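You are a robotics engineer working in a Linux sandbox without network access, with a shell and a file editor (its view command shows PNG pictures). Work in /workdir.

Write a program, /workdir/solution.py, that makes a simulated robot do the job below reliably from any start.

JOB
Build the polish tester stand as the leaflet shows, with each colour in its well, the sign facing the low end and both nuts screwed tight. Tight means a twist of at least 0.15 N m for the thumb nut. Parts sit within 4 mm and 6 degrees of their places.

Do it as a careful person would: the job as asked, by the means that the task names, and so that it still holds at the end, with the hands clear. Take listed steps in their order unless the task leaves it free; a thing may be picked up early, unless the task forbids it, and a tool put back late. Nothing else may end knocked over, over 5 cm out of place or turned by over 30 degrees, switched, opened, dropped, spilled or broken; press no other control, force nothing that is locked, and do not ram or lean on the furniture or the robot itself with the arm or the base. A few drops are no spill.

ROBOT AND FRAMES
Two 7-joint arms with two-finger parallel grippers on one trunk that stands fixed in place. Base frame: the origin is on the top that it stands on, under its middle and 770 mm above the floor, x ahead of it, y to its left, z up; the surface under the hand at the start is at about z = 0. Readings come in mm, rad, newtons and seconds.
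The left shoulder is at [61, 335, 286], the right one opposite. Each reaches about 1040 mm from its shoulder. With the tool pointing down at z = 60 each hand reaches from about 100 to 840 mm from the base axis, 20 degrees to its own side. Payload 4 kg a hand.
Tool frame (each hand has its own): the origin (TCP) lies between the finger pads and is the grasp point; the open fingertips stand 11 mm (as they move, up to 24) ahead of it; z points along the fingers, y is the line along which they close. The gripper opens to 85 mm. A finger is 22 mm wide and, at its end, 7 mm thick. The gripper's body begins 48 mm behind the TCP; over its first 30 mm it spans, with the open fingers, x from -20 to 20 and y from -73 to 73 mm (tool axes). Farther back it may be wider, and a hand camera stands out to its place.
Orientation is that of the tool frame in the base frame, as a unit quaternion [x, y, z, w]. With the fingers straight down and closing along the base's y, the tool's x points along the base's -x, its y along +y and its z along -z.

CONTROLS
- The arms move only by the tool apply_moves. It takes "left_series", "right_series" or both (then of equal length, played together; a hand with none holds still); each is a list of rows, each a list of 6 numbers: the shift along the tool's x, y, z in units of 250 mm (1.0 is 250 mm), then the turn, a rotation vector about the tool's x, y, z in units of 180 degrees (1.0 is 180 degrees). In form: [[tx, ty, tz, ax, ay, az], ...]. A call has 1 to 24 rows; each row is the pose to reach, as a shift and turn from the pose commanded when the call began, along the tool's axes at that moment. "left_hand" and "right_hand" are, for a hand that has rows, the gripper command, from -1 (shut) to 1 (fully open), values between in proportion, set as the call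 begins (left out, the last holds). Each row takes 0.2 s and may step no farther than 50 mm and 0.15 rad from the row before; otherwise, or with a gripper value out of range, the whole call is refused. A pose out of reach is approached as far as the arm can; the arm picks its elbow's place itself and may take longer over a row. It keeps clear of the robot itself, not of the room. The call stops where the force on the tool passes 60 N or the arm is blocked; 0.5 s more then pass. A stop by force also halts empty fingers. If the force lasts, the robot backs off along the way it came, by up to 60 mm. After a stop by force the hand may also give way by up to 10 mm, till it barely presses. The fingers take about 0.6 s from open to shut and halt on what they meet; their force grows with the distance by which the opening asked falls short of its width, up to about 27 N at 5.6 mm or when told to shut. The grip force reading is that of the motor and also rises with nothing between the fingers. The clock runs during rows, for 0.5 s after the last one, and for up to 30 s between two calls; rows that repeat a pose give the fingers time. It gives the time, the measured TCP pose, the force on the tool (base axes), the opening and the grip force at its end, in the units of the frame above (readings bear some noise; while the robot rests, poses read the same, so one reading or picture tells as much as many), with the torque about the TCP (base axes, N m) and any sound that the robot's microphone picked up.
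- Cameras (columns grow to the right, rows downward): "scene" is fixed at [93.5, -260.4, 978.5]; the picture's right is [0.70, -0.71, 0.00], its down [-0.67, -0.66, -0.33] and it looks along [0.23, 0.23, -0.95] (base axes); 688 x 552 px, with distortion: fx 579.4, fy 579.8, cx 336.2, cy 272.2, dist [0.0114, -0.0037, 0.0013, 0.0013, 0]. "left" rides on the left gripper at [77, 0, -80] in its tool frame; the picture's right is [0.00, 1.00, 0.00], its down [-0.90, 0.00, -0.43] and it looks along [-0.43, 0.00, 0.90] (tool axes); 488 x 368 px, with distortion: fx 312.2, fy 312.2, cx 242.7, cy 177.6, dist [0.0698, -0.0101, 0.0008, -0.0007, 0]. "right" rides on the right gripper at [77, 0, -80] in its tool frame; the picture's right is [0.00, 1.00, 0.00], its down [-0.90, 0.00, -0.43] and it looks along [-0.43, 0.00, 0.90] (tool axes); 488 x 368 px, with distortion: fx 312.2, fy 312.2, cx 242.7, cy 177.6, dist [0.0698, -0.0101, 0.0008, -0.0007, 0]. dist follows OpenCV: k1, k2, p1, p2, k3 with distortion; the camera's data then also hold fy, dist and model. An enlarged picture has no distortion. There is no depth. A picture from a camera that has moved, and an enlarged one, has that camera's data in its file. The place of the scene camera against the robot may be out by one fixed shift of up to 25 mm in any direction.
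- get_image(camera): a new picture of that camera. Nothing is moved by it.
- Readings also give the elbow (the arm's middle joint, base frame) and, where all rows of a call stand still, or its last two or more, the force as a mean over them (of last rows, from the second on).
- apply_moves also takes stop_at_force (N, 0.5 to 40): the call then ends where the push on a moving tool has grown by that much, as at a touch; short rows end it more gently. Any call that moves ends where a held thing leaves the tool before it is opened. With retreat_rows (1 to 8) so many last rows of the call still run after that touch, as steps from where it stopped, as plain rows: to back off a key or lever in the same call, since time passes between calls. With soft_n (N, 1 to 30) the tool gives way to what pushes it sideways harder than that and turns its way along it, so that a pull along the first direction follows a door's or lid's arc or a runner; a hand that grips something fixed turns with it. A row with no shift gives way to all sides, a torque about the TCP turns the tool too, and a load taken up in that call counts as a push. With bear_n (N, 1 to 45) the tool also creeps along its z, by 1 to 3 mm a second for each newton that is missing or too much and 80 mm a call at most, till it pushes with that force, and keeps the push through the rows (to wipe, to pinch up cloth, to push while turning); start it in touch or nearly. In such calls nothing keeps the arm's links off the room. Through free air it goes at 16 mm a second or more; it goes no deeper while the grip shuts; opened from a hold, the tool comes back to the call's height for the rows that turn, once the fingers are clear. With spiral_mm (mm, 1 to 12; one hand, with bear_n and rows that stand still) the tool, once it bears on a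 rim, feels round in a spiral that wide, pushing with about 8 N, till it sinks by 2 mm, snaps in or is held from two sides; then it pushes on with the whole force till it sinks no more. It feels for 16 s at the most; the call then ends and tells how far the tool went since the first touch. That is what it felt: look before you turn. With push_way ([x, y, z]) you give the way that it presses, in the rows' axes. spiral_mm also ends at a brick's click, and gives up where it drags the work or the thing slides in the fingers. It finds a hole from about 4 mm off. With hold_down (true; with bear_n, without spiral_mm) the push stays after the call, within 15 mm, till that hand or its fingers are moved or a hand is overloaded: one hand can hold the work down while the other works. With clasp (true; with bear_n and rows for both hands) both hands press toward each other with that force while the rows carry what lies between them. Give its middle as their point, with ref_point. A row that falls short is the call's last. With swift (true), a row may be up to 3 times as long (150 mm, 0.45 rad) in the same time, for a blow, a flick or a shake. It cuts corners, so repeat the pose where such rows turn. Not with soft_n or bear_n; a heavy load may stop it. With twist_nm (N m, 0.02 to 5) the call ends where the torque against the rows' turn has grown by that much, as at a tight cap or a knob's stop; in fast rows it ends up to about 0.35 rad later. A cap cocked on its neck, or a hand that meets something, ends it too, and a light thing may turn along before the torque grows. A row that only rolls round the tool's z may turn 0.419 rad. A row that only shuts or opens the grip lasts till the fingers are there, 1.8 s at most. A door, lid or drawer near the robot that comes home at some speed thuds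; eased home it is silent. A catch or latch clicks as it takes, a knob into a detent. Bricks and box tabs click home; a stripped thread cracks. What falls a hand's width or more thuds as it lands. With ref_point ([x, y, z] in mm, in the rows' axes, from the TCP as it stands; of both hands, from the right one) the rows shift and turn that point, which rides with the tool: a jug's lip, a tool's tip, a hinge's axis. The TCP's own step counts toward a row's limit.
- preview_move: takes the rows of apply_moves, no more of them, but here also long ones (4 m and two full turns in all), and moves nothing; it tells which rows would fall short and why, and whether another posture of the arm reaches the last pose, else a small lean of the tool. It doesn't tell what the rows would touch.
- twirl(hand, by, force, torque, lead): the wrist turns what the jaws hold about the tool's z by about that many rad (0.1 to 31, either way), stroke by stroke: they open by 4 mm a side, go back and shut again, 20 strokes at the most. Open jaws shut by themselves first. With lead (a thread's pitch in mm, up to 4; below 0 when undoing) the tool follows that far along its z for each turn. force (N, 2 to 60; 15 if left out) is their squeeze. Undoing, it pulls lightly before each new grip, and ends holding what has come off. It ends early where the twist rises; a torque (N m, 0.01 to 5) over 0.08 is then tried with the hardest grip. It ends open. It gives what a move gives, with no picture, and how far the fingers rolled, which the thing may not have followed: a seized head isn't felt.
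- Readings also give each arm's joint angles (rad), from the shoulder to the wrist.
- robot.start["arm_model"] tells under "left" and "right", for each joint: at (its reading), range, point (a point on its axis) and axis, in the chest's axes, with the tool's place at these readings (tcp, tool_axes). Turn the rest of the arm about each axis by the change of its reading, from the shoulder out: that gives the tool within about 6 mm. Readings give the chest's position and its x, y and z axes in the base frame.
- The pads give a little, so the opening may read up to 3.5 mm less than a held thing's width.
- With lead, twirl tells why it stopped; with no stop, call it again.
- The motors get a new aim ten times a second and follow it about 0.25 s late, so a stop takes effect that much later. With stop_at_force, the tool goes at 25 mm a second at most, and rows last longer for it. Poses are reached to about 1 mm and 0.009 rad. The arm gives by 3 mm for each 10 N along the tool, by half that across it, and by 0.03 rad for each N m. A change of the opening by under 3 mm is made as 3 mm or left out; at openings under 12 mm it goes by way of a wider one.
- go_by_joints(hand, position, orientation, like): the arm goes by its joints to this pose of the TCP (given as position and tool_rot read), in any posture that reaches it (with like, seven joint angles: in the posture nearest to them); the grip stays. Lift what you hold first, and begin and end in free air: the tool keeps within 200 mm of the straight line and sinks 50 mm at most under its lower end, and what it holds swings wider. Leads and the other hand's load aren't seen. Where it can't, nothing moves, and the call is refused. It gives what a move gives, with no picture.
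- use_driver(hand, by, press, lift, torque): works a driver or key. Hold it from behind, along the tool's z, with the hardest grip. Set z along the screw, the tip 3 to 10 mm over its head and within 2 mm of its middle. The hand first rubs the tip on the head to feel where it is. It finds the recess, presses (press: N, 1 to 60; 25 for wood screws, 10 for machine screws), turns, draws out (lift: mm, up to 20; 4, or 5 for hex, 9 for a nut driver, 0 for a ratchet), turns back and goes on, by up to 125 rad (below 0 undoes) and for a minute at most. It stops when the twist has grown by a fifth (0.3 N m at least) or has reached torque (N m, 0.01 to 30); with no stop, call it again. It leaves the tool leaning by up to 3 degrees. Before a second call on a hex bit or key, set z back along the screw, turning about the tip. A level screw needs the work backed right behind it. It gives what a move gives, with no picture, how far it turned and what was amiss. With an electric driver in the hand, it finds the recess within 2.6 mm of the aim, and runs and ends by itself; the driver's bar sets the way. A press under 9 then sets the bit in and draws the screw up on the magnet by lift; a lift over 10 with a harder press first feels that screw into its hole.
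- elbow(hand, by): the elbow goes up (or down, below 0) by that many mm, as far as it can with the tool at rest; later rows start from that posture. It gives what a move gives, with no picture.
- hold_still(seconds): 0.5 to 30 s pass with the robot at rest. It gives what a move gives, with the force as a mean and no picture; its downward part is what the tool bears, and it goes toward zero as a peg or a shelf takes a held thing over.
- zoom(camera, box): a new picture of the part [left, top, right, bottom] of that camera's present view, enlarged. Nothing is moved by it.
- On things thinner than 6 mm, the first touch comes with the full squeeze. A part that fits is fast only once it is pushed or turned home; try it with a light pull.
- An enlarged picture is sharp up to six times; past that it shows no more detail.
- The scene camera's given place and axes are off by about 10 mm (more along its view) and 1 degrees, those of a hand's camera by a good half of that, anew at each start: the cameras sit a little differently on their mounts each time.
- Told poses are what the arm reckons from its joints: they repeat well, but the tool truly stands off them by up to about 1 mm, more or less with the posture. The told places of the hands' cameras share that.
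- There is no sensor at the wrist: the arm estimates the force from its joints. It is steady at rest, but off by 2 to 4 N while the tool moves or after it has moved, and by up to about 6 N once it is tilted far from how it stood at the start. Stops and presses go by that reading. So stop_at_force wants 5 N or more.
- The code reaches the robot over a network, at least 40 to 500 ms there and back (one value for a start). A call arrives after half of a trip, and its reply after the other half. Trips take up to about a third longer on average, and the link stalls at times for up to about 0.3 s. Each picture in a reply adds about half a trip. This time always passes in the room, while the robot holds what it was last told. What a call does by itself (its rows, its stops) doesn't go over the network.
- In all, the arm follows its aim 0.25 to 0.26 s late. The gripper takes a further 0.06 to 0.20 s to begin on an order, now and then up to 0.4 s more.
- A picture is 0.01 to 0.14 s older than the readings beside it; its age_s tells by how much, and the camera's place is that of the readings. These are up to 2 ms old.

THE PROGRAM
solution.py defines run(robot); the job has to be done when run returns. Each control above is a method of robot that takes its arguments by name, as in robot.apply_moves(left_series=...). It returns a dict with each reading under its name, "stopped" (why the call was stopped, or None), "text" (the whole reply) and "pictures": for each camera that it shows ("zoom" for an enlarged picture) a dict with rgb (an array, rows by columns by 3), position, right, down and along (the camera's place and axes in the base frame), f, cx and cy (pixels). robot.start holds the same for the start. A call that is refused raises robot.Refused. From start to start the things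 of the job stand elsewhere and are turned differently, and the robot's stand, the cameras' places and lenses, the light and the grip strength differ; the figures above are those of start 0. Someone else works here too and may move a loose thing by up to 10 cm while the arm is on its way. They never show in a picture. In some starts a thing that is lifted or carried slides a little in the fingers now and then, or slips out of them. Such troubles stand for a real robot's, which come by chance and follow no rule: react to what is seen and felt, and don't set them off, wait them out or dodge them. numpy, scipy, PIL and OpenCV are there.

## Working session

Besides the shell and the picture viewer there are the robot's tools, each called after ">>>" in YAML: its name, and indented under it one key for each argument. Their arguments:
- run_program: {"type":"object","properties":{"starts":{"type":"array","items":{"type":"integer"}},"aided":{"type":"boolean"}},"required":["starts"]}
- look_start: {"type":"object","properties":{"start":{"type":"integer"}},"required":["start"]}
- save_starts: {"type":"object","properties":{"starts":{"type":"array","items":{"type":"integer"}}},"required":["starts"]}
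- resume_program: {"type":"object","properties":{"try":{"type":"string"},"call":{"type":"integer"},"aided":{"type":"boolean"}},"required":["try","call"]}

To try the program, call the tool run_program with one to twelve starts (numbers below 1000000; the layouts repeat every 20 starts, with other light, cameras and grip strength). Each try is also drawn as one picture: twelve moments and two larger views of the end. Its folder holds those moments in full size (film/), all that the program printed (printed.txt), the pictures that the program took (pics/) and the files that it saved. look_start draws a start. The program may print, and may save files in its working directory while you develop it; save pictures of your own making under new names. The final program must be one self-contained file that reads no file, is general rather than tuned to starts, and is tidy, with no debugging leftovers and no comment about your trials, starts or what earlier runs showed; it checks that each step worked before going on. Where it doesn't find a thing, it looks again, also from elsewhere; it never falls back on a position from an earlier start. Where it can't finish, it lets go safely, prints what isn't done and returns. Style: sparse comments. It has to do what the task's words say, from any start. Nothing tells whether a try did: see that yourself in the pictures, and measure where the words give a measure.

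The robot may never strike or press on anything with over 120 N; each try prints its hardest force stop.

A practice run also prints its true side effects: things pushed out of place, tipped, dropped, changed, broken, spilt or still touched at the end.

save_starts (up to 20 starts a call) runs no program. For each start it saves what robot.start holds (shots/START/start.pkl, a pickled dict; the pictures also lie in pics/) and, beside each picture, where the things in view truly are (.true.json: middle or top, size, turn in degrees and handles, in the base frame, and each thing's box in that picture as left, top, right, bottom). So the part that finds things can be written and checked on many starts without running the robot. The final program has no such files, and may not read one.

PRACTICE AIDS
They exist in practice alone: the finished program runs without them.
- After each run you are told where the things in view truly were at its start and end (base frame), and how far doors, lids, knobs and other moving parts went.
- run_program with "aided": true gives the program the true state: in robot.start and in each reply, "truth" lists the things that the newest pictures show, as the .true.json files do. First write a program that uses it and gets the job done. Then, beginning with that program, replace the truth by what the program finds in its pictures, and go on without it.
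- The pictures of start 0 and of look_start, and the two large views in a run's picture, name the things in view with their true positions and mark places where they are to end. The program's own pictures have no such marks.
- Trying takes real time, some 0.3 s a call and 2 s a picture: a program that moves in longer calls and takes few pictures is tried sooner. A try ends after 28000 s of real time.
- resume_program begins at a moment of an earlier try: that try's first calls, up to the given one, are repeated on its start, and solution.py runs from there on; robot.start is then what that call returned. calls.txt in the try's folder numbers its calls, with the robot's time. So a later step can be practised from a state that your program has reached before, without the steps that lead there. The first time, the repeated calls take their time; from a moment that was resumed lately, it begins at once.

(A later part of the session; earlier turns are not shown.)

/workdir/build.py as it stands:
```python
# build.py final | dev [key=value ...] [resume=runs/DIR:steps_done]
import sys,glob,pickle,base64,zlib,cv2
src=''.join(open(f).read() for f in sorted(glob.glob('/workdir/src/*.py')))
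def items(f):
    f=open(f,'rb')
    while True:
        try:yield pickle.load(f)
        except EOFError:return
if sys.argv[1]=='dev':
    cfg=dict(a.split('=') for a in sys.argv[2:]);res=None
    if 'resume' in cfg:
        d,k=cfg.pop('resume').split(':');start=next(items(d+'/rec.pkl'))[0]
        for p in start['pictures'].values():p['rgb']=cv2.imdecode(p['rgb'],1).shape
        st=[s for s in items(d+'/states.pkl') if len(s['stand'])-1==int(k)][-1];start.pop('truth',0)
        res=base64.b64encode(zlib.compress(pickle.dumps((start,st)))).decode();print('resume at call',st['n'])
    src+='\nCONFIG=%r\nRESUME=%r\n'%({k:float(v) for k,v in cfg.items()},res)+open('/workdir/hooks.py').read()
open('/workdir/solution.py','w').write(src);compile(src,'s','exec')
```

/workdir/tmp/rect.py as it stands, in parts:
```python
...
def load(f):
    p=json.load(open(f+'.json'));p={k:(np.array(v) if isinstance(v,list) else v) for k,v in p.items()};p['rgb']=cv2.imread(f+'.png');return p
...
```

```bash
cd /workdir && cat > tmp/t91.py <<'E'
import sys
d,a,b=sys.argv[1],int(sys.argv[2]),int(sys.argv[3])
C=[l.split() for l in open(d+'/calls.txt')];C=[(int(c[0]),float(c[1]),c[-1]) for c in C]
print(' '.join('%s%s%.1f'%('\n%d '%c[0] if c[2]=='zoom' and p[2]!='zoom' else '',{'a':'','z':'Z','t':'TW%d:'%c[0]}.get(c[2][0],c[2]),c[1]-p[1]) for p,c in zip(C,C[1:]) if a<=c[0]<=b))
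E
python3 tmp/t91.py runs/028_start200 430 580; echo; python3 tmp/t91.py runs/028_start200 745 856; echo;echo 205; python3 tmp/t91.py runs/028_start205 470 586;  python3 tmp/t91.py runs/028_start205 630 756
```

```text
1.6 1.5 1.3 2.2 3.2 1.3 2.9 3.2 1.1 2.2 3.4 1.3 2.9 3.2 1.1 2.3 3.2 1.1 2.8 3.2 1.1 2.4 3.4 2.1 
454 Z0.2 Z0.7 1.4 1.5 1.1 2.2 3.1 1.4 2.2 3.2 1.3 2.3 3.2 1.1 2.2 3.2 1.3 2.2 3.5 1.1 2.2 3.4 1.1 3.6 3.2 2.1 
480 Z0.2 Z0.6 1.5 1.8 1.3 2.2 3.1 1.2 2.2 3.6 1.3 2.3 3.2 1.3 2.3 3.4 1.0 2.8 3.6 1.3 2.4 2.7 TW502:7.1 2.7 1.3 2.3 2.2 TW507:7.4 2.7 2.1 
510 Z0.3 Z0.6 1.6 1.7 1.3 1.1 1.9 TW517:8.0 2.7 1.6 3.5 3.3 1.3 3.0 3.3 1.1 2.4 2.2 TW528:15.1 2.2 1.3 3.6 3.3 1.3 1.2 2.1 TW536:14.8 2.3 1.1 1.2 1.9 TW541:15.1 2.3 2.1 
544 Z0.2 Z0.6 1.3 1.7 1.1 3.6 3.3 1.1 3.1 2.7 TW554:15.0 2.3 1.1 1.3 1.9 TW559:14.8 2.3 1.2 1.3 1.9 TW564:15.0 2.3 1.1 3.6 3.3 1.1 3.7 3.1 TW572:14.9 1.4 
574 Z0.2 Z0.6 3.3 3.1 
578 Z0.2 4.1 3.1

1.5 1.1 2.1 3.0 1.4 2.6 3.1 1.1 2.7 3.1 1.3 2.1 3.1 1.2 2.1 3.1 1.3 2.1 3.1 1.2 2.1 3.3 2.1 
768 Z0.2 Z0.6 1.4 1.5 1.1 2.5 2.4 TW775:6.2 2.3 1.3 2.1 3.1 1.4 2.2 3.1 1.3 2.6 3.3 1.3 2.1 3.1 1.1 2.1 3.1 1.1 2.1 3.1 2.1 
796 Z0.2 Z0.6 1.4 1.4 1.4 2.1 3.1 1.1 2.1 3.1 1.0 3.0 2.8 TW809:5.9 2.3 1.1 2.2 3.1 1.3 2.3 3.0 1.1 1.8 2.3 TW820:7.4 2.6 1.1 2.5 2.2 TW825:7.1 2.3 1.5 elbow2.4 1.8 
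830 Z0.1 Z0.7 1.4 1.5 1.2 1.3 1.9 TW837:6.8 2.3 1.3 1.3 1.9 TW842:6.9 2.3 1.3 1.2 1.9 TW847:6.8 2.3 1.2 1.2 2.0 TW852:11.7 1.3 
854 Z0.2 Z0.6 3.4

205
1.4 1.2 3.3 
473 Z0.1 Z0.4 1.4 1.5 1.2 2.0 2.9 1.0 2.5 3.0 0.9 1.9 3.0 1.1 1.9 3.0 1.1 2.5 3.0 0.9 3.1 3.1 1.1 2.2 3.0 1.9 
499 Z0.1 Z0.4 1.3 1.5 1.0 2.0 2.9 1.0 1.9 2.9 1.0 2.0 2.9 1.0 1.9 2.9 1.0 1.9 2.9 1.0 2.4 3.0 1.1 2.5 2.9 2.0 
525 Z0.0 Z0.4 1.3 1.3 1.2 2.5 3.0 1.1 2.0 2.9 0.9 2.0 2.9 1.1 2.0 2.9 1.2 1.9 2.9 1.2 2.4 2.4 TW547:14.4 2.4 1.1 2.0 1.8 TW552:14.4 2.5 1.3 elbow2.5 1.6 
557 Z0.0 Z0.4 1.4 1.3 1.1 0.9 1.8 TW564:15.0 2.5 1.2 0.9 1.8 TW569:14.5 2.5 1.0 0.9 1.8 TW574:14.8 2.8 1.0 3.0 3.0 0.9 1.0 1.9 TW582:13.0 1.2 
584 Z0.0 Z0.4 4.6
1.0 2.5 3.1 1.1 2.7 3.6 1.0 2.9 3.0 1.9 
640 Z0.0 Z0.5 1.3 1.4 1.1 2.1 2.9 1.1 1.9 2.9 1.0 1.9 2.9 1.2 1.9 3.0 1.0 1.9 2.9 1.2 2.4 2.9 1.0 1.9 2.9 2.0 
666 Z0.0 Z0.4 1.2 1.6 0.9 2.7 3.7 1.1 2.7 3.6 1.0 2.6 3.0 1.9 1.9 2.9 0.9 2.7 3.8 1.0 1.9 3.0 1.2 2.0 2.6 TW691:6.0 2.6 2.0 
694 Z0.0 Z0.5 1.2 1.6 1.1 0.9 1.7 TW701:7.0 2.4 1.3 0.9 2.0 TW706:7.2 2.4 1.0 0.8 1.8 TW711:7.3 2.4 0.9 2.0 3.2 1.0 0.9 1.8 TW719:15.1 2.1 1.1 3.1 2.9 1.2 0.9 1.7 TW727:15.1 2.0 2.0 
730 Z0.0 Z0.5 1.4 1.5 1.2 0.9 1.8 TW737:14.6 2.4 1.0 0.9 1.7 TW742:15.2 2.1 0.9 0.9 1.8 TW747:15.2 2.1 1.1 0.9 1.8 TW752:13.8 1.2 
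754 Z0.0 Z0.4 2.7
```

```bash
cd /workdir && cat > exp/torq1.py <<'E'
import numpy as np
def run(robot):
    s=robot.start; print(s['text'][:900])
    hand=min(('left','right'),key=lambda h:s[h+'_finger_gap'])
    def show(tag,r): print(tag, r['stopped'] or '', 'Tz',r[hand+'_torque'][2], 'gap',r[hand+'_finger_gap'],'grip', r[hand+'_grasp_force'], r[hand+'_ft_force'], r[hand+'_joint angles'][-1])
    def move(a,n=4,**k): return robot.apply_moves(**{hand+'_series':[[0,0,0,0,0,a/180]]*n},**k)
    def yaw():
        r=robot.zoom(camera=hand,box=[100,120,388,368]); print([{k:v for k,v in t.items() if k in('centre','yaw')} for t in r.get('truth',[]) if 'nut' in t['name']])
    show('rest',robot.hold_still(seconds=1)); yaw()
    show('grip',move(0,1,**{hand+'_hand':-1})); show('rest',robot.hold_still(seconds=1))
    for k in range(10): show('-0.5',move(-0.5))
    yaw()
    for k in range(6): show('-3',move(-3))
    yaw()
    for k in range(14): show('+3',move(3))
    yaw()
E
cp exp/torq1.py solution.py
```

```text
(no output)
```

>>> resume_program:
  try: "028_start200"
  call: 572
  aided: true

```text
start 200: the program ran to its end; ended at 1238 s after 37 calls; force stops 0; side effects: tester nut is still touched; picture: runs/029_start200/film.png
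truly, at the start (base frame, mm): tester stand base middle [332.0, 13.0, 14.0], turned -18.0 degrees; stepped side middle [355.0, -280.0, 93.0], turned -90.0 degrees; well tray middle [172.0, 241.0, 16.0], turned 81.0 degrees; stepped side middle [355.0, -335.0, 93.0], turned -90.0 degrees; well tray middle [254.0, 316.0, 16.0], turned 90.0 degrees; notched brace middle [323.0, 262.0, 26.0], turned -93.0 degrees; header sign middle [410.0, 230.0, 36.0], turned 84.0 degrees; red polish tester middle [438.0, -193.0, 44.0], turned 4.0 degrees; orange polish tester middle [311.0, -237.0, 44.0], turned -126.0 degrees; yellow polish tester middle [286.0, -164.0, 44.0], turned 73.0 degrees; green polish tester middle [340.0, -173.0, 44.0], turned -16.0 degrees; blue polish tester middle [126.0, -155.0, 15.0], turned -92.0 degrees; purple polish tester middle [412.0, -137.0, 44.0], turned 107.0 degrees; thumb nut middle [210.0, -218.0, 18.0], turned 171.0 degrees; thumb nut middle [219.0, -399.0, 10.0], turned 108.0 degrees; leaflet middle [649.0, -63.0, 133.0], turned -90.0 degrees
truly, at the end (base frame, mm): tester stand base middle [332.0, 13.0, 14.0], turned -18.0 degrees; stepped side middle [261.0, 36.0, 99.0], turned -19.0 degrees; well tray middle [319.0, -28.0, 56.0], turned -18.0 degrees; stepped side middle [402.0, -9.0, 99.0], turned -18.0 degrees; well tray middle [335.0, 22.0, 90.0], turned -17.0 degrees; notched brace middle [340.0, 38.0, 64.0], turned -18.0 degrees; header sign middle [349.0, 65.0, 192.0], turned -17.0 degrees; red polish tester middle [276.0, -13.0, 88.0], turned -42.0 degrees; orange polish tester middle [319.0, -28.0, 88.0], turned -114.0 degrees; yellow polish tester middle [363.0, -43.0, 88.0], turned 10.0 degrees; green polish tester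 middle [292.0, 34.0, 122.0], turned 88.0 degrees; blue polish tester middle [335.0, 22.0, 122.0], turned 28.0 degrees; purple polish tester middle [377.0, 7.0, 122.0], turned -5.0 degrees; thumb nut middle [279.0, 88.0, 182.0], turned -33.0 degrees; thumb nut middle [219.0, -399.0, 10.0], turned 108.0 degrees; stand parts board middle [289.0, 264.0, 10.0], turned -93.0 degrees
_finger_gap: 84.8
right_grasp_force: 0.1
right_joint angles: [-0.318, -0.028, -0.016, 1.855, -0.22, 1.388, -1.22]
right_elbow: [47.0, -331.0, 706.0]
chest position: [-0.1, 0.1, 286.0]
chest axes: [[1.0, 0.0, 0.0], [0.0, 1.0, 0.0], [0.0, 0.0, 1.0]]
fingers rolled: 0.803
strokes: 2
rest  Tz 0.07 gap 39.6 grip 0.1 [2.9, -0.9, -0.3] -0.677
[{'centre': [279.0, 88.0, 182.0], 'yaw': -35.0}, {'centre': [219.0, -399.0, 10.0], 'yaw': 108.0}]
grip  Tz 0.08 gap 26.0 grip 23.8 [2.7, 2.0, 1.0] -0.677
rest  Tz 0.07 gap 26.0 grip 23.6 [2.3, 1.1, 0.5] -0.675
-0.5  Tz 0.06 gap 26.0 grip 23.9 [2.3, 1.1, 0.4] -0.675
-0.5  Tz -0.06 gap 26.0 grip 24.1 [2.3, 0.8, 0.0] -0.682
-0.5  Tz -0.01 gap 26.0 grip 23.9 [2.4, 0.5, 0.7] -0.691
-0.5  Tz -0.09 gap 26.0 grip 24.0 [2.5, 0.5, 0.8] -0.7
-0.5  Tz -0.07 gap 26.0 grip 23.9 [2.3, 0.4, 1.0] -0.709
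-0.5  Tz -0.05 gap 26.0 grip 23.0 [2.3, 0.1, 1.0] -0.717
-0.5  Tz -0.08 gap 26.0 grip 23.6 [2.3, -0.1, 0.8] -0.728
-0.5  Tz -0.03 gap 26.0 grip 23.9 [2.2, 0.1, 1.0] -0.733
-0.5  Tz -0.07 gap 26.0 grip 23.8 [2.4, -0.1, 0.8] -0.742
-0.5  Tz -0.05 gap 26.0 grip 24.0 [2.2, 0.2, 1.2] -0.75
[{'centre': [279.0, 88.0, 182.0], 'yaw': -33.0}, {'centre': [219.0, -399.0, 10.0], 'yaw': 108.0}]
-3  Tz -0.04 gap 26.0 grip 23.9 [3.0, 0.0, 1.4] -0.806
-3  Tz -0.06 gap 25.6 grip 23.7 [3.4, -0.9, 0.9] -0.857
-3  Tz -0.03 gap 25.6 grip 23.6 [2.0, -1.6, 0.5] -0.908
-3  Tz 0.01 gap 26.0 grip 24.2 [2.1, -1.6, 1.0] -0.96
-3  Tz -0.11 gap 26.0 grip 23.4 [2.3, -0.9, 2.2] -1.018
-3  Tz -0.09 gap 26.0 grip 23.5 [2.0, -0.4, 0.5] -1.063
[{'centre': [279.0, 88.0, 182.0], 'yaw': -31.0}, {'centre': [219.0, -399.0, 10.0], 'yaw': 108.0}]
+3  Tz 0.23 gap 26.0 grip 23.3 [0.8, -1.5, 1.7] -1.023
+3  Tz 0.17 gap 26.0 grip 23.7 [2.4, 0.0, 1.0] -0.969
+3  Tz 0.2 gap 25.6 grip 23.9 [2.0, -1.7, 2.2] -0.92
+3  Tz 0.19 gap 25.6 grip 23.9 [1.3, -0.2, 0.8] -0.867
+3  Tz 0.13 gap 26.0 grip 23.9 [2.5, -0.4, 1.0] -0.812
+3  Tz 0.23 gap 26.0 grip 23.6 [2.7, 1.7, 1.5] -0.766
+3  Tz 0.1 gap 25.6 grip 23.9 [2.5, 1.3, 0.9] -0.716
+3  Tz 0.16 gap 25.6 grip 24.2 [1.3, 2.3, 1.1] -0.672
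+3  Tz 0.09 gap 25.6 grip 24.0 [0.6, 1.5, 0.3] -0.613
+3  Tz -0.02 gap 25.2 grip 24.0 [1.9, 0.2, 0.4] -0.564
+3  Tz 0.14 gap 25.2 grip 24.2 [1.5, 2.0, 2.6] -0.518
+3  Tz 0.14 gap 25.2 grip 24.1 [2.3, 2.3, 2.2] -0.475
+3  Tz 0.15 gap 25.6 grip 23.4 [1.1, 0.9, 1.4] -0.415
+3  Tz 0.15 gap 25.6 grip 23.7 [0.8, 2.2, 1.2] -0.37
[{'centre': [279.0, 88.0, 182.0], 'yaw': -33.0}, {'centre': [219.0, -399.0, 10.0], 'yaw': 108.0}]
```

```bash
cd /workdir && cat > exp/torq2.py <<'E'
import numpy as np
def run(robot):
    s=robot.start
    hand=min(('left','right'),key=lambda h:s[h+'_finger_gap']);print(hand,s[hand+'_position'],s[hand+'_tool_rot'],s[hand+'_joint angles'])
    last=[s]
    def show(tag,r):
        print(tag, '%.1fs'%(r['t']-last[0]['t']),(r['stopped'] or '')[:60], 'Tz',r[hand+'_torque'][2], 'gap',r[hand+'_finger_gap'],'grip', r[hand+'_grasp_force'], r[hand+'_ft_force'],r[hand+'_position'], r[hand+'_joint angles'][-1],r.get('fingers rolled',''),r.get('strokes',''),end=' ');last[0]=r;yaw()
    def move(rows,**k): return robot.apply_moves(**{hand+'_series':[[x/250,y/250,z/250,0,0,a/180] for x,y,z,a in rows]},**k)
    def yaw():
        r=robot.zoom(camera=hand,box=[100,120,388,368]); print([(t['name'][-4:],t['yaw']) for t in r.get('truth',[]) if t['centre'][2]>150 and t['name']!='leaflet'])
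    def back(r,j=-1.2):
        a=np.degrees(j-r[hand+'_joint angles'][-1]);n=int(abs(a)/20)+1
        return move([(0,0,0,0)]*3+[(0,0,0,a*(k+1)/n) for k in range(n)],**{hand+'_hand':-0.15})
    def tw(tag,torque,force=25):
        r=robot.twirl(hand=hand,by=0.8,force=force,torque=torque);show('%s twirl %.2f'%(tag,torque),r);back(r)
    back(s)
    tw('',0.10);tw('',0.13);tw('',0.15);tw('',0.17);tw('f60',0.2,60)
    move([(0,0,3,0)]*2);tw('deeper3',0.2)
    move([(0,0,2,0)]*2);tw('deeper5',0.2)
    move([(0,0,-8,0)]*2);tw('higher3',0.2)
    move([(0,0,3,0)]*2)
    for k in range(2):
        move([(0,0,0,0)],**{hand+'_hand':-1})
        r=move([(0,0,0,a) for a in (22,44,66,88,110)]);show('fast',r);back(r)
E
cp exp/torq2.py solution.py
```

```text
(no output)
```

>>> resume_program:
  try: "028_start200"
  call: 572
  aided: true

```text
start 200: the program ran to its end; ended at 1320 s after 37 calls; force stops 0; side effects: none; picture: runs/030_start200/film.png
truly, at the start (base frame, mm): tester stand base middle [332.0, 13.0, 14.0], turned -18.0 degrees; stepped side middle [355.0, -280.0, 93.0], turned -90.0 degrees; well tray middle [172.0, 241.0, 16.0], turned 81.0 degrees; stepped side middle [355.0, -335.0, 93.0], turned -90.0 degrees; well tray middle [254.0, 316.0, 16.0], turned 90.0 degrees; notched brace middle [323.0, 262.0, 26.0], turned -93.0 degrees; header sign middle [410.0, 230.0, 36.0], turned 84.0 degrees; red polish tester middle [438.0, -193.0, 44.0], turned 4.0 degrees; orange polish tester middle [311.0, -237.0, 44.0], turned -126.0 degrees; yellow polish tester middle [286.0, -164.0, 44.0], turned 73.0 degrees; green polish tester middle [340.0, -173.0, 44.0], turned -16.0 degrees; blue polish tester middle [126.0, -155.0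, 15.0], turned -92.0 degrees; purple polish tester middle [412.0, -137.0, 44.0], turned 107.0 degrees; thumb nut middle [210.0, -218.0, 18.0], turned 171.0 degrees; thumb nut middle [219.0, -399.0, 10.0], turned 108.0 degrees; leaflet middle [649.0, -63.0, 133.0], turned -90.0 degrees
truly, at the end (base frame, mm): tester stand base middle [332.0, 13.0, 14.0], turned -18.0 degrees; stepped side middle [261.0, 36.0, 99.0], turned -18.0 degrees; well tray middle [319.0, -28.0, 56.0], turned -18.0 degrees; stepped side middle [402.0, -9.0, 99.0], turned -18.0 degrees; well tray middle [335.0, 22.0, 90.0], turned -17.0 degrees; notched brace middle [340.0, 38.0, 64.0], turned -18.0 degrees; header sign middle [350.0, 66.0, 192.0], turned -17.0 degrees; red polish tester middle [276.0, -13.0, 88.0], turned -42.0 degrees; orange polish tester middle [319.0, -27.0, 88.0], turned -115.0 degrees; yellow polish tester middle [363.0, -42.0, 88.0], turned 10.0 degrees; green polish tester middle [293.0, 34.0, 122.0], turned 88.0 degrees; blue polish tester middle [335.0, 22.0, 122.0], turned 28.0 degrees; purple polish tester middle [377.0, 7.0, 122.0], turned -5.0 degrees; thumb nut middle [279.0, 88.0, 182.0], turned -36.0 degrees; thumb nut middle [219.0, -399.0, 10.0], turned 108.0 degrees; stand parts board middle [289.0, 264.0, 10.0], turned -93.0 degrees
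left [276.7, 87.4, 203.8] [0.998, -0.065, 0.004, 0.002] [0.969, 0.166, 0.147, 2.046, -0.026, 0.925, -0.677]
 twirl 0.10 13.7s the twist at the wrist rose to the torque asked for Tz 0.11 gap 38.8 grip 0.1 [1.0, -0.2, 1.3] [277.0, 87.7, 203.9] -1.103 0.0 2 [('sign', -17.0), (' nut', -35.0)]
 twirl 0.13 13.6s the twist at the wrist rose to the torque asked for Tz 0.08 gap 38.4 grip 0.0 [2.9, -1.3, 0.8] [277.1, 87.6, 203.9] -1.178 0.017 2 [('sign', -17.0), (' nut', -35.0)]
 twirl 0.15 13.6s the twist at the wrist rose to the torque asked for Tz 0.06 gap 38.4 grip 0.1 [2.3, -0.2, 1.0] [277.0, 87.6, 203.7] -1.185 0.035 2 [('sign', -17.0), (' nut', -35.0)]
 twirl 0.17 13.5s the twist at the wrist rose to the torque asked for Tz -0.05 gap 38.8 grip 0.0 [3.1, -1.3, 1.2] [277.1, 87.7, 203.7] -1.138 0.035 2 [('sign', -17.0), (' nut', -35.0)]
f60 twirl 0.20 17.5s the twist at the wrist rose to the torque asked for Tz -0.03 gap 38.0 grip 0.0 [1.9, -1.6, 1.3] [278.0, 88.4, 203.5] -0.449 0.593 2 [('sign', -17.0), (' nut', -35.0)]
deeper3 twirl 0.20 15.4s the twist at the wrist rose to the torque asked for Tz 0.07 gap 38.8 grip 0.2 [0.8, -1.1, -0.1] [277.8, 88.1, 199.9] -0.965 0.017 2 [('sign', -17.0), (' nut', -35.0)]
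deeper5 twirl 0.20 14.9s the twist at the wrist rose to the torque asked for Tz 0.09 gap 38.0 grip 0.0 [3.8, -0.7, 1.3] [278.3, 88.0, 198.3] -1.126 0.017 2 [('sign', -17.0), (' nut', -36.0)]
higher3 twirl 0.20 14.8s the twist at the wrist rose to the torque asked for Tz 0.03 gap 38.4 grip 0.0 [2.5, -0.2, 0.0] [278.7, 88.5, 206.3] -1.204 0.035 2 [('sign', -17.0), (' nut', -36.0)]
fast 6.6s  Tz 0.17 gap 25.6 grip 23.6 [-0.1, -1.7, 1.8] [278.9, 88.2, 203.6] 0.333   [('sign', -17.0), (' nut', -36.0)]
fast 6.5s  Tz 0.22 gap 26.0 grip 23.4 [1.2, -0.6, -1.0] [278.8, 88.3, 203.5] 0.634   [('sign', -17.0), (' nut', -36.0)]
```

```bash
cd /workdir && cat > tmp/t92.py <<'E'
import pickle,glob,os,numpy as np
def items(f):
    f=open(f,'rb')
    while True:
        try:yield pickle.load(f)
        except Exception:return
for d in sorted(glob.glob('runs/02[0-5]*')+glob.glob('runs/01[46]*')):
    if not os.path.exists(d+'/rec.pkl'):continue
    it=items(d+'/rec.pkl');next(it);out=[];g={'left':[],'right':[]};t=0
    for n,name,k,r in it:
        if name=='apply_moves' and 'twist_nm' in k:
            h='left' if 'left_series' in k else 'right';g[h].append(r[h+'_grasp_force'])
        if name=='twirl' and r['t']-t>10.5:
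            out.append('%s%.1f%s(%.2f)'%(k['hand'][0],k['torque'],'T' if 'torque asked' in (r['stopped'] or '') else '-',r['fingers rolled']))
        t=r.get('t',t)
    if out:print(d[5:],{h:round(float(np.median(v)),1) for h,v in g.items() if v},' '.join(out))
E
python3 tmp/t92.py
```

```text
014_start53 {'left': 32.8} l0.3T(0.04)
014_start59 {'left': 42.8, 'right': 42.9} l0.3T(0.04) r0.3T(0.02)
014_start65 {'left': 39.8} l0.3-(0.80) l0.3T(0.02)
016_start66 {'left': 33.9, 'right': 33.7} r0.3T(0.28) l0.3T(0.02)
016_start77 {'left': 31.9} l0.3T(0.17) l0.3T(0.02)
016_start79 {'left': 36.6, 'right': 36.7} r0.3T(0.02) l0.3T(0.33)
016_start80 {'left': 40.7, 'right': 41.0} l0.3T(0.02) r0.3T(0.04)
020_start103 {'right': 31.8} r0.3T(0.35) r0.3-(0.80) r0.3-(0.80) r0.3-(0.80) r0.3-(0.80) r0.2T(0.02)
020_start104 {'right': 33.7} r0.3T(0.04) r0.3T(0.02)
020_start105 {'left': 28.7} l0.3-(0.80) l0.3T(0.02)
020_start113 {'left': 31.8, 'right': 32.0} l0.3T(0.44) r0.3T(0.02)
021_start115 {'left': 44.8, 'right': 44.9} r0.3T(0.17) l0.3T(0.04)
021_start117 {'left': 30.9} l0.3T(0.17) l0.3T(0.02)
021_start118 {'right': 42.7} r0.3T(0.04) r0.3T(0.02)
022_start120 {'left': 22.7} l0.3-(0.80) l0.3-(0.80) l0.3-(0.80) l0.3-(0.80) l0.3-(0.80) l0.2-(0.80) l0.2-(0.80) l0.2-(0.80) l0.2-(0.80) l0.2-(0.80) l0.2T(0.47) l0.3-(0.80) l0.2T(0.35)
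022_start125 {'left': 21.8} l0.2T(0.17) l0.2-(0.80) l0.2-(0.80) l0.2-(0.80) l0.2-(0.80) l0.2-(0.80) l0.2-(0.80) l0.2-(0.80) l0.2-(0.80) l0.2-(0.80) l0.2-(0.80) l0.2-(0.80) l0.2-(0.80) l0.2-(0.80) l0.2-(0.80) l0.2-(0.80) l0.2-(0.80) l0.2-(0.80) l0.2-(0.80) l0.2-(0.80) l0.2T(0.04)
022_start129 {'left': 43.8} l0.3T(0.02) l0.3T(0.04)
022_start131 {'right': 36.7} r0.3T(0.04) r0.3-(0.80) r0.3T(0.02)
022_start134 {'left': 20.9, 'right': 20.8} r0.2T(0.35) l0.3-(0.80) l0.3-(0.80) l0.3-(0.80) l0.3-(0.80) l0.3-(0.80) l0.3-(0.80) l0.3-(0.80) l0.2T(0.35)
022_start136 {'left': 33.8, 'right': 33.9} l0.3T(0.35) l0.3T(0.04)
022_start139 {'left': 44.7, 'right': 44.8} l0.3T(0.04) r0.3T(0.00)
024_start141 {'left': 33.8, 'right': 33.7} r0.3T(0.04) l0.3-(0.80) l0.3T(0.47)
024_start142 {'left': 27.8} l0.3T(0.33) l0.3T(0.02)
024_start147 {'left': 32.8} l0.3T(0.04) l0.3T(0.02)
024_start148 {'left': 32.8} l0.3T(0.04) l0.3T(0.17)
024_start150 {'left': 22.8} l0.2-(0.80) l0.2-(0.80) l0.2-(0.80) l0.2-(0.80) l0.2T(0.58)
024_start152 {'left': 26.8} l0.3T(0.02) l0.3T(0.17)
024_start159 {'left': 26.8, 'right': 26.7} l0.3T(0.44) r0.3-(0.80) r0.3-(0.80) r0.2T(0.02)
025_start160 {'left': 27.8} l0.3T(0.04) l0.3T(0.02)
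025_start163 {'right': 35.8} r0.3T(0.02) r0.3T(0.02)
025_start164 {'right': 37.8} r0.3T(0.44) r0.3T(0.02)
025_start165 {'left': 39.8} l0.3T(0.28) l0.3T(0.35)
025_start166 {'left': 24.8} l0.3T(0.04) l0.3-(0.80) l0.3-(0.80) l0.2T(0.00)
025_start168 {'left': 43.7} l0.3T(0.04) l0.3T(0.02)
025_start169 {'left': 37.8} l0.3T(0.35) l0.3T(0.02)
025_start177 {'left': 38.8} l0.3T(0.04) l0.3T(0.04)
```

```bash
cd /workdir && cat > exp/torq3.py <<'E'
import numpy as np
def run(robot):
    s=robot.start
    hand=min(('left','right'),key=lambda h:s[h+'_finger_gap'])
    last=[s]
    def show(tag,r):
        y=yaw();print(tag, '%.1fs'%(r['t']-last[0]['t']),'T' if 'asked' in (r['stopped'] or '') else (r['stopped'] or '')[:40], 'Tz',r[hand+'_torque'][2], 'gap',r[hand+'_finger_gap'],r[hand+'_position'], r[hand+'_joint angles'][-1],r.get('fingers rolled',''),r.get('strokes',''),'nut',y);last[0]=r;return y
    def move(rows,**k): return robot.apply_moves(**{hand+'_series':[[x/250,y/250,z/250,0,0,a/180] for x,y,z,a in rows]},**k)
    def yaw():
        r=robot.zoom(camera=hand,box=[100,120,388,368]); return [t['yaw'] for t in r.get('truth',[]) if t['centre'][2]>150 and 'nut' in t['name']][0]
    def back(r,j=-1.2):
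        a=np.degrees(j-r[hand+'_joint angles'][-1]);n=int(abs(a)/20)+1
        return move([(0,0,0,0)]*3+[(0,0,0,a*(k+1)/n) for k in range(n)],**{hand+'_hand':-0.15})
    def tw(tag,torque,by=0.8):
        r=robot.twirl(hand=hand,by=by,force=25,torque=torque);y=show('%s twirl %.2f'%(tag,torque),r);back(r);return r
    r=back(s,-0.2)
    for k in range(12):
        move([(0,0,0,0)],**{hand+'_hand':-1})
        r=move([(0,0,0,-a) for a in (20,40,60)]);y=show('undo',r);back(r,-0.2)
        if (y+35+20)%360>70:break
    else:return
    back(robot.hold_still(seconds=0.5))
    for torque in (0.03,0.05,0.075,0.1,0.125,0.15,0.175,0.2):
        for k in range(3):
            if tw('',torque)['stopped']:break
    for k in range(4):
        move([(0,0,0,0)],**{hand+'_hand':-1})
        r=move([(0,0,0,a) for a in (22,44,66,88,110)]);show('fast',r);back(r)
E
cp exp/torq3.py solution.py
```

```text
(no output)
```

>>> resume_program:
  try: "028_start200"
  call: 572
  aided: true

```text
start 200: the program ran to its end; ended at 1405 s after 72 calls; force stops 0; side effects: tester nut is still touched; tester sign is still touched; picture: runs/031_start200/film.png
truly, at the start (base frame, mm): tester stand base middle [332.0, 13.0, 14.0], turned -18.0 degrees; stepped side middle [355.0, -280.0, 93.0], turned -90.0 degrees; well tray middle [172.0, 241.0, 16.0], turned 81.0 degrees; stepped side middle [355.0, -335.0, 93.0], turned -90.0 degrees; well tray middle [254.0, 316.0, 16.0], turned 90.0 degrees; notched brace middle [323.0, 262.0, 26.0], turned -93.0 degrees; header sign middle [410.0, 230.0, 36.0], turned 84.0 degrees; red polish tester middle [438.0, -193.0, 44.0], turned 4.0 degrees; orange polish tester middle [311.0, -237.0, 44.0], turned -126.0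 degrees; yellow polish tester middle [286.0, -164.0, 44.0], turned 73.0 degrees; green polish tester middle [340.0, -173.0, 44.0], turned -16.0 degrees; blue polish tester middle [126.0, -155.0, 15.0], turned -92.0 degrees; purple polish tester middle [412.0, -137.0, 44.0], turned 107.0 degrees; thumb nut middle [210.0, -218.0, 18.0], turned 171.0 degrees; thumb nut middle [219.0, -399.0, 10.0], turned 108.0 degrees; leaflet middle [649.0, -63.0, 133.0], turned -90.0 degrees
truly, at the end (base frame, mm): tester stand base middle [332.0, 13.0, 14.0], turned -18.0 degrees; stepped side middle [258.0, 52.0, 109.0], turned -18.0 degrees; well tray middle [317.0, -19.0, 74.0], turned -18.0 degrees; stepped side middle [399.0, 5.0, 108.0], turned -18.0 degrees; well tray middle [332.0, 36.0, 98.0], turned -18.0 degrees; notched brace middle [339.0, 46.0, 70.0], turned -18.0 degrees; header sign middle [344.0, 99.0, 197.0], turned -17.0 degrees; red polish tester middle [276.0, 2.0, 106.0], turned -42.0 degrees; orange polish tester middle [319.0, -13.0, 106.0], turned -115.0 degrees; yellow polish tester middle [362.0, -28.0, 106.0], turned 9.0 degrees; green polish tester middle [292.0, 55.0, 131.0], turned 87.0 degrees; blue polish tester middle [334.0, 42.0, 130.0], turned 26.0 degrees; purple polish tester middle [376.0, 28.0, 130.0], turned -6.0 degrees; thumb nut middle [273.0, 119.0, 181.0], turned -32.0 degrees; thumb nut middle [219.0, -399.0, 10.0], turned 108.0 degrees; stand parts board middle [289.0, 264.0, 10.0], turned -93.0 degrees
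undo 4.5s  Tz 0.0 gap 26.0 [276.7, 87.6, 203.5] -1.162   nut -35.0
undo 5.4s  Tz 0.04 gap 25.6 [276.6, 87.2, 204.0] -1.244   nut -34.0
undo 5.8s  Tz 0.06 gap 26.0 [277.0, 87.2, 203.5] -1.239   nut -33.0
undo 5.3s  Tz 0.11 gap 25.6 [277.1, 87.5, 203.7] -1.258   nut 10.0
undo 5.5s  Tz -0.08 gap 26.0 [277.0, 87.4, 203.7] -1.26   nut 70.0
 twirl 0.03 13.3s  Tz 0.19 gap 38.8 [277.4, 88.8, 203.7] -0.328 0.803 1 nut 25.0
 twirl 0.03 14.9s T Tz 0.01 gap 38.8 [277.9, 88.6, 203.6] -0.705 0.192 2 nut 5.0
 twirl 0.05 13.7s T Tz 0.04 gap 38.4 [278.2, 88.6, 204.0] -0.965 0.035 2 nut -3.0
 twirl 0.07 13.8s T Tz 0.17 gap 38.8 [278.2, 88.6, 204.1] -1.091 0.035 2 nut -9.0
 twirl 0.10 13.6s T Tz 0.08 gap 38.8 [278.3, 88.7, 204.1] -1.159 0.035 2 nut -13.0
 twirl 0.12 13.7s T Tz 0.0 gap 38.8 [278.2, 88.5, 203.9] -1.155 0.035 2 nut -13.0
 twirl 0.15 13.8s T Tz 0.02 gap 38.8 [278.5, 88.7, 203.8] -1.169 0.035 2 nut -17.0
 twirl 0.17 16.1s T Tz 0.18 gap 39.2 [278.9, 88.7, 203.5] -0.625 0.471 2 nut -18.0
 twirl 0.20 17.1s  Tz 0.15 gap 38.8 [278.0, 88.5, 203.7] -0.771 0.803 2 nut -22.0
 twirl 0.20 17.1s  Tz 0.19 gap 38.4 [278.7, 88.5, 203.8] -0.838 0.803 2 nut -23.0
 twirl 0.20 17.0s  Tz 0.08 gap 39.6 [278.5, 88.0, 203.7] -0.874 0.803 2 nut -24.0
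fast 5.5s  Tz 0.15 gap 26.0 [278.7, 88.5, 204.7] 0.328   nut -31.0
fast 6.3s  Tz 0.24 gap 25.2 [279.0, 88.4, 204.6] 0.52   nut -31.0
fast 6.6s  Tz 0.28 gap 26.0 [278.9, 88.7, 204.6] 0.522   nut -32.0
fast 6.4s  Tz 0.12 gap 25.6 [279.2, 88.3, 205.6] 0.548   nut -33.0
```

```bash
cd /workdir && cp tmp/solution_027.py solution.py; cat tmp/pp.py; python3 tmp/t91.py runs/028_start200 573 745 | tr '\n' '|'; echo; python3 tmp/pp.py runs/028_start200 578 720 8
```

```text
# pp.py DIR first_call last_call [ncols] : montage of the pictures of a run without hooks
import sys,glob,os,json
from PIL import Image,ImageDraw
d=sys.argv[1];a,b=int(sys.argv[2]),int(sys.argv[3]);nc=int(sys.argv[4]) if len(sys.argv)>4 else 4
calls=[l.split() for l in open(d+'/calls.txt')]
z=[(int(c[0]),c[1]) for c in calls if c[-1] in('zoom','get_image')]
fs=sorted(glob.glob(d+'/pics/*_zoom.png'),key=lambda f:int(os.path.basename(f).split('_')[0]))
print(len(z),len(fs))
sel=[(n,t,f) for (n,t),f in zip(z,fs) if a<=n<=b]
M=Image.new('RGB',(488*nc,372*((len(sel)+nc-1)//nc)))
for k,(n,t,f) in enumerate(sel):
    M.paste(Image.open(f),((k%nc)*488,(k//nc)*372));ImageDraw.Draw(M).text(((k%nc)*488+3,(k//nc)*372+3),f'{n} {t}s {os.path.basename(f)}',fill=(0,255,255))
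    print(n,os.path.basename(f),json.load(open(f[:-3]+'json'))['position'])
M.save('tmp/a.png')
1.4 |574 Z0.2 Z0.6 3.3 3.1 |578 Z0.2 4.1 3.1 5.6 1.9 |583 Z0.2 2.6 4.7 5.5 |587 Z0.2 5.5 |589 Z0.2 2.3 2.9 1.3 2.0 5.6 0.9 |596 Z0.2 2.7 |598 Z0.1 2.1 3.0 1.2 1.2 |603 Z0.3 6.0 1.0 |606 Z0.2 4.8 |608 Z0.2 2.1 2.2 1.3 1.4 5.6 2.9 |615 Z0.1 2.7 |617 Z0.2 2.1 3.9 1.3 1.3 |622 Z0.2 5.8 2.9 |625 Z0.2 3.3 2.6 |628 Z0.2 2.3 2.0 1.3 1.3 1.9 1.3 1.3 3.4 go_by_joints3.7 2.7 |639 Z0.1 2.4 |641 Z0.1 2.9 go_by_joints3.0 2.3 |645 Z0.1 1.6 3.5 |648 Z0.2 18.5 |650 Z0.2 2.4 |652 Z0.2 2.6 2.9 |655 Z0.2 1.6 3.8 |658 Z0.2 9.6 |660 Z0.2 6.2 elbow3.1 go_by_joints4.0 3.0 |665 Z0.2 5.9 6.1 3.1 |669 Z0.3 elbow3.7 5.5 3.5 |673 Z0.2 5.8 6.0 2.1 |677 Z0.3 4.3 |679 Z0.2 6.1 6.1 1.9 |683 Z0.2 4.3 |685 Z0.2 5.9 3.8 |688 Z0.2 4.5 |690 Z0.2 5.9 5.7 go_by_joints3.1 3.5 |695 Z0.2 3.9 |697 Z0.3 5.7 5.8 2.1 |701 Z0.2 elbow2.9 3.5 |704 Z0.3 5.7 2.1 1.3 1.3 5.7 4.5 |711 Z0.2 2.6 |713 Z0.3 2.0 3.8 1.1 1.3 |718 Z0.2 5.7 1.9 |721 Z0.2 5.1 |723 Z0.2 2.3 2.1 1.3 1.3 3.3 |729 Z0.2 2.2 |731 Z0.2 Z0.6 2.5 1.9 4.1 1.7 |737 Z0.3 Z0.6 1.7 1.3 3.9 |742 Z0.3 Z0.6 1.5 1.5|
237 237
578 635_zoom.png [468.0, -212.7, 354.5]
583 640_zoom.png [242.4, -426.4, 165.0]
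587 644_zoom.png [371.6, -223.3, 390.9]
589 646_zoom.png [240.4, -365.6, 164.2]
596 653_zoom.png [520.3, 124.7, 282.9]
598 655_zoom.png [520.6, 125.2, 74.8]
603 661_zoom.png [520.3, 95.6, 60.6]
606 664_zoom.png [595.3, 306.8, 356.4]
608 666_zoom.png [516.1, 392.1, 90.9]
615 673_zoom.png [503.8, -21.9, 380.9]
617 675_zoom.png [503.1, -21.9, 173.4]
622 680_zoom.png [512.5, 11.3, 148.6]
625 683_zoom.png [506.5, 23.1, 357.1]
628 686_zoom.png [510.7, 1.9, 150.3]
639 698_zoom.png [464.5, -49.2, 429.9]
641 700_zoom.png [628.8, -103.2, 405.7]
645 704_zoom.png [364.4, 152.6, 382.9]
648 707_zoom.png [384.3, -264.9, 365.9]
650 709_zoom.png [304.6, 40.9, 516.5]
652 711_zoom.png [591.1, 48.4, 432.4]
655 714_zoom.png [219.9, -202.6, 444.3]
658 717_zoom.png [241.8, 193.9, 468.4]
660 720_zoom.png [530.3, -65.0, 357.0]
665 725_zoom.png [528.2, -83.6, 133.1]
669 729_zoom.png [339.6, -72.8, 357.2]
673 733_zoom.png [568.9, -103.8, 82.5]
677 737_zoom.png [350.5, -1.3, 357.2]
679 739_zoom.png [463.9, -59.8, 168.5]
683 744_zoom.png [448.9, -38.6, 373.4]
685 746_zoom.png [544.5, -86.5, 117.2]
688 749_zoom.png [513.6, 6.4, 356.9]
690 751_zoom.png [561.1, -105.4, 83.6]
695 756_zoom.png [527.8, -36.9, 355.8]
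697 758_zoom.png [566.6, -37.0, 107.6]
701 762_zoom.png [346.2, -79.5, 357.6]
704 765_zoom.png [406.7, -37.6, 167.5]
711 773_zoom.png [547.9, 30.3, 311.5]
713 775_zoom.png [548.4, 30.6, 103.7]
718 780_zoom.png [559.0, 47.0, 93.8]
```

View /workdir/tmp/a.png

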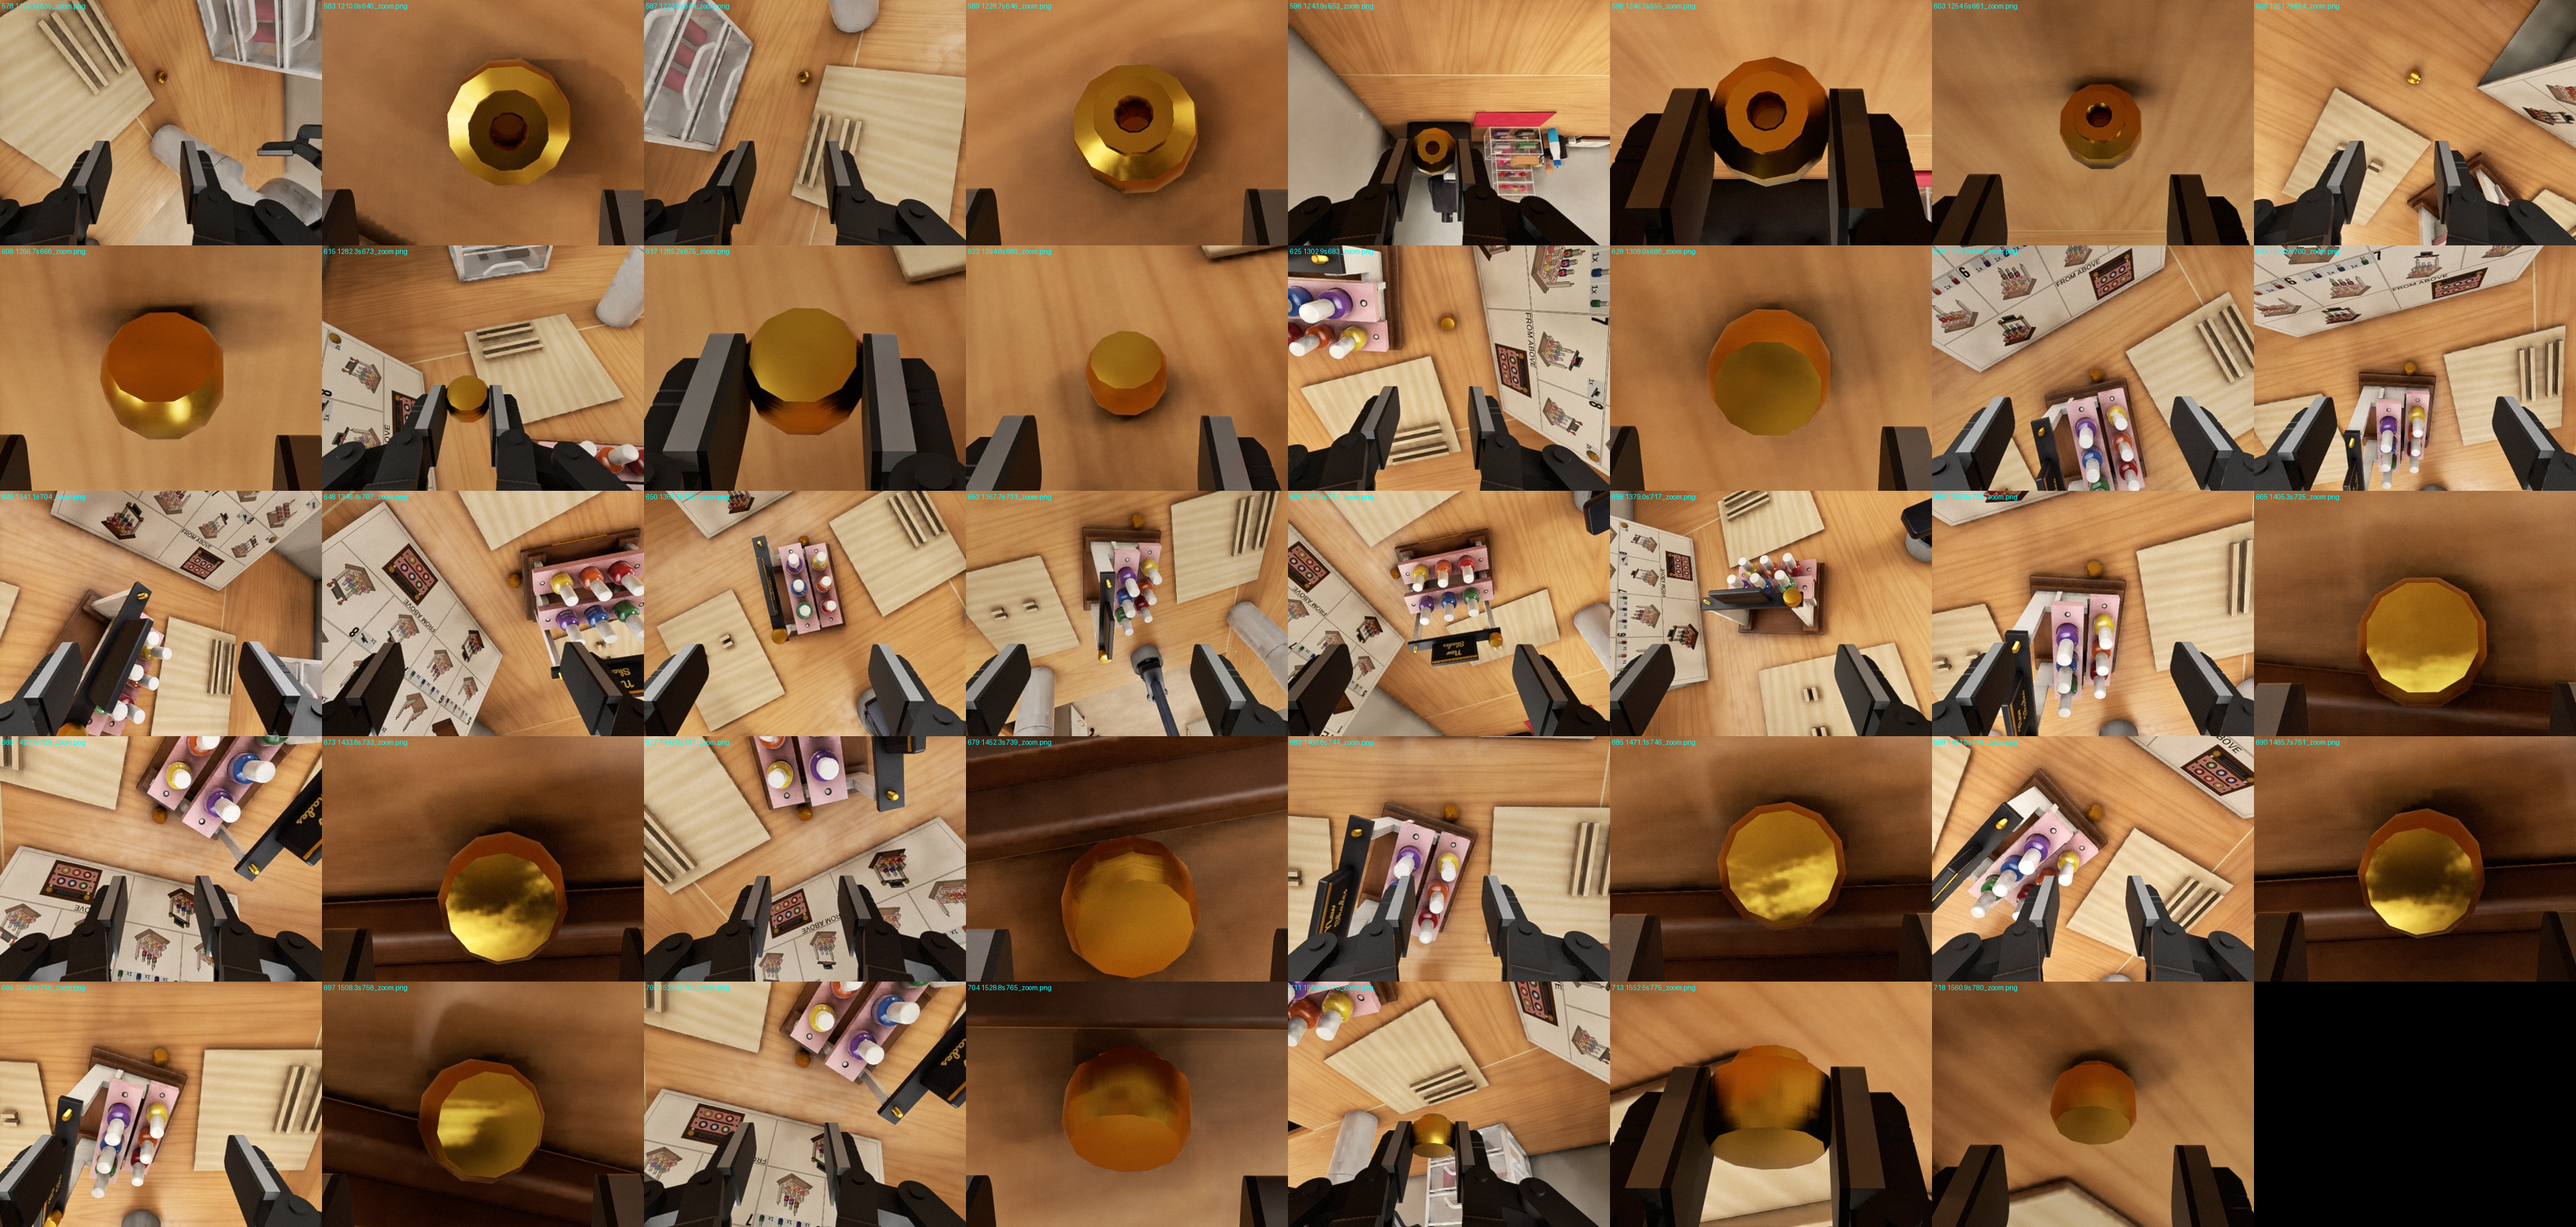

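>>> save_starts:
  starts: [200,204,205,206,209,213,217]

```text
shots/200: start.pkl, pics/000_scene.true.json, pics/000_right.true.json, pics/000_left.true.json
shots/204: start.pkl, pics/000_scene.true.json, pics/000_right.true.json, pics/000_left.true.json
shots/205: start.pkl, pics/000_scene.true.json, pics/000_right.true.json, pics/000_left.true.json
shots/206: start.pkl, pics/000_scene.true.json, pics/000_right.true.json, pics/000_left.true.json
shots/209: start.pkl, pics/000_scene.true.json, pics/000_right.true.json, pics/000_left.true.json
shots/213: start.pkl, pics/000_scene.true.json, pics/000_right.true.json, pics/000_left.true.json
shots/217: start.pkl, pics/000_scene.true.json, pics/000_right.true.json, pics/000_left.true.json
```

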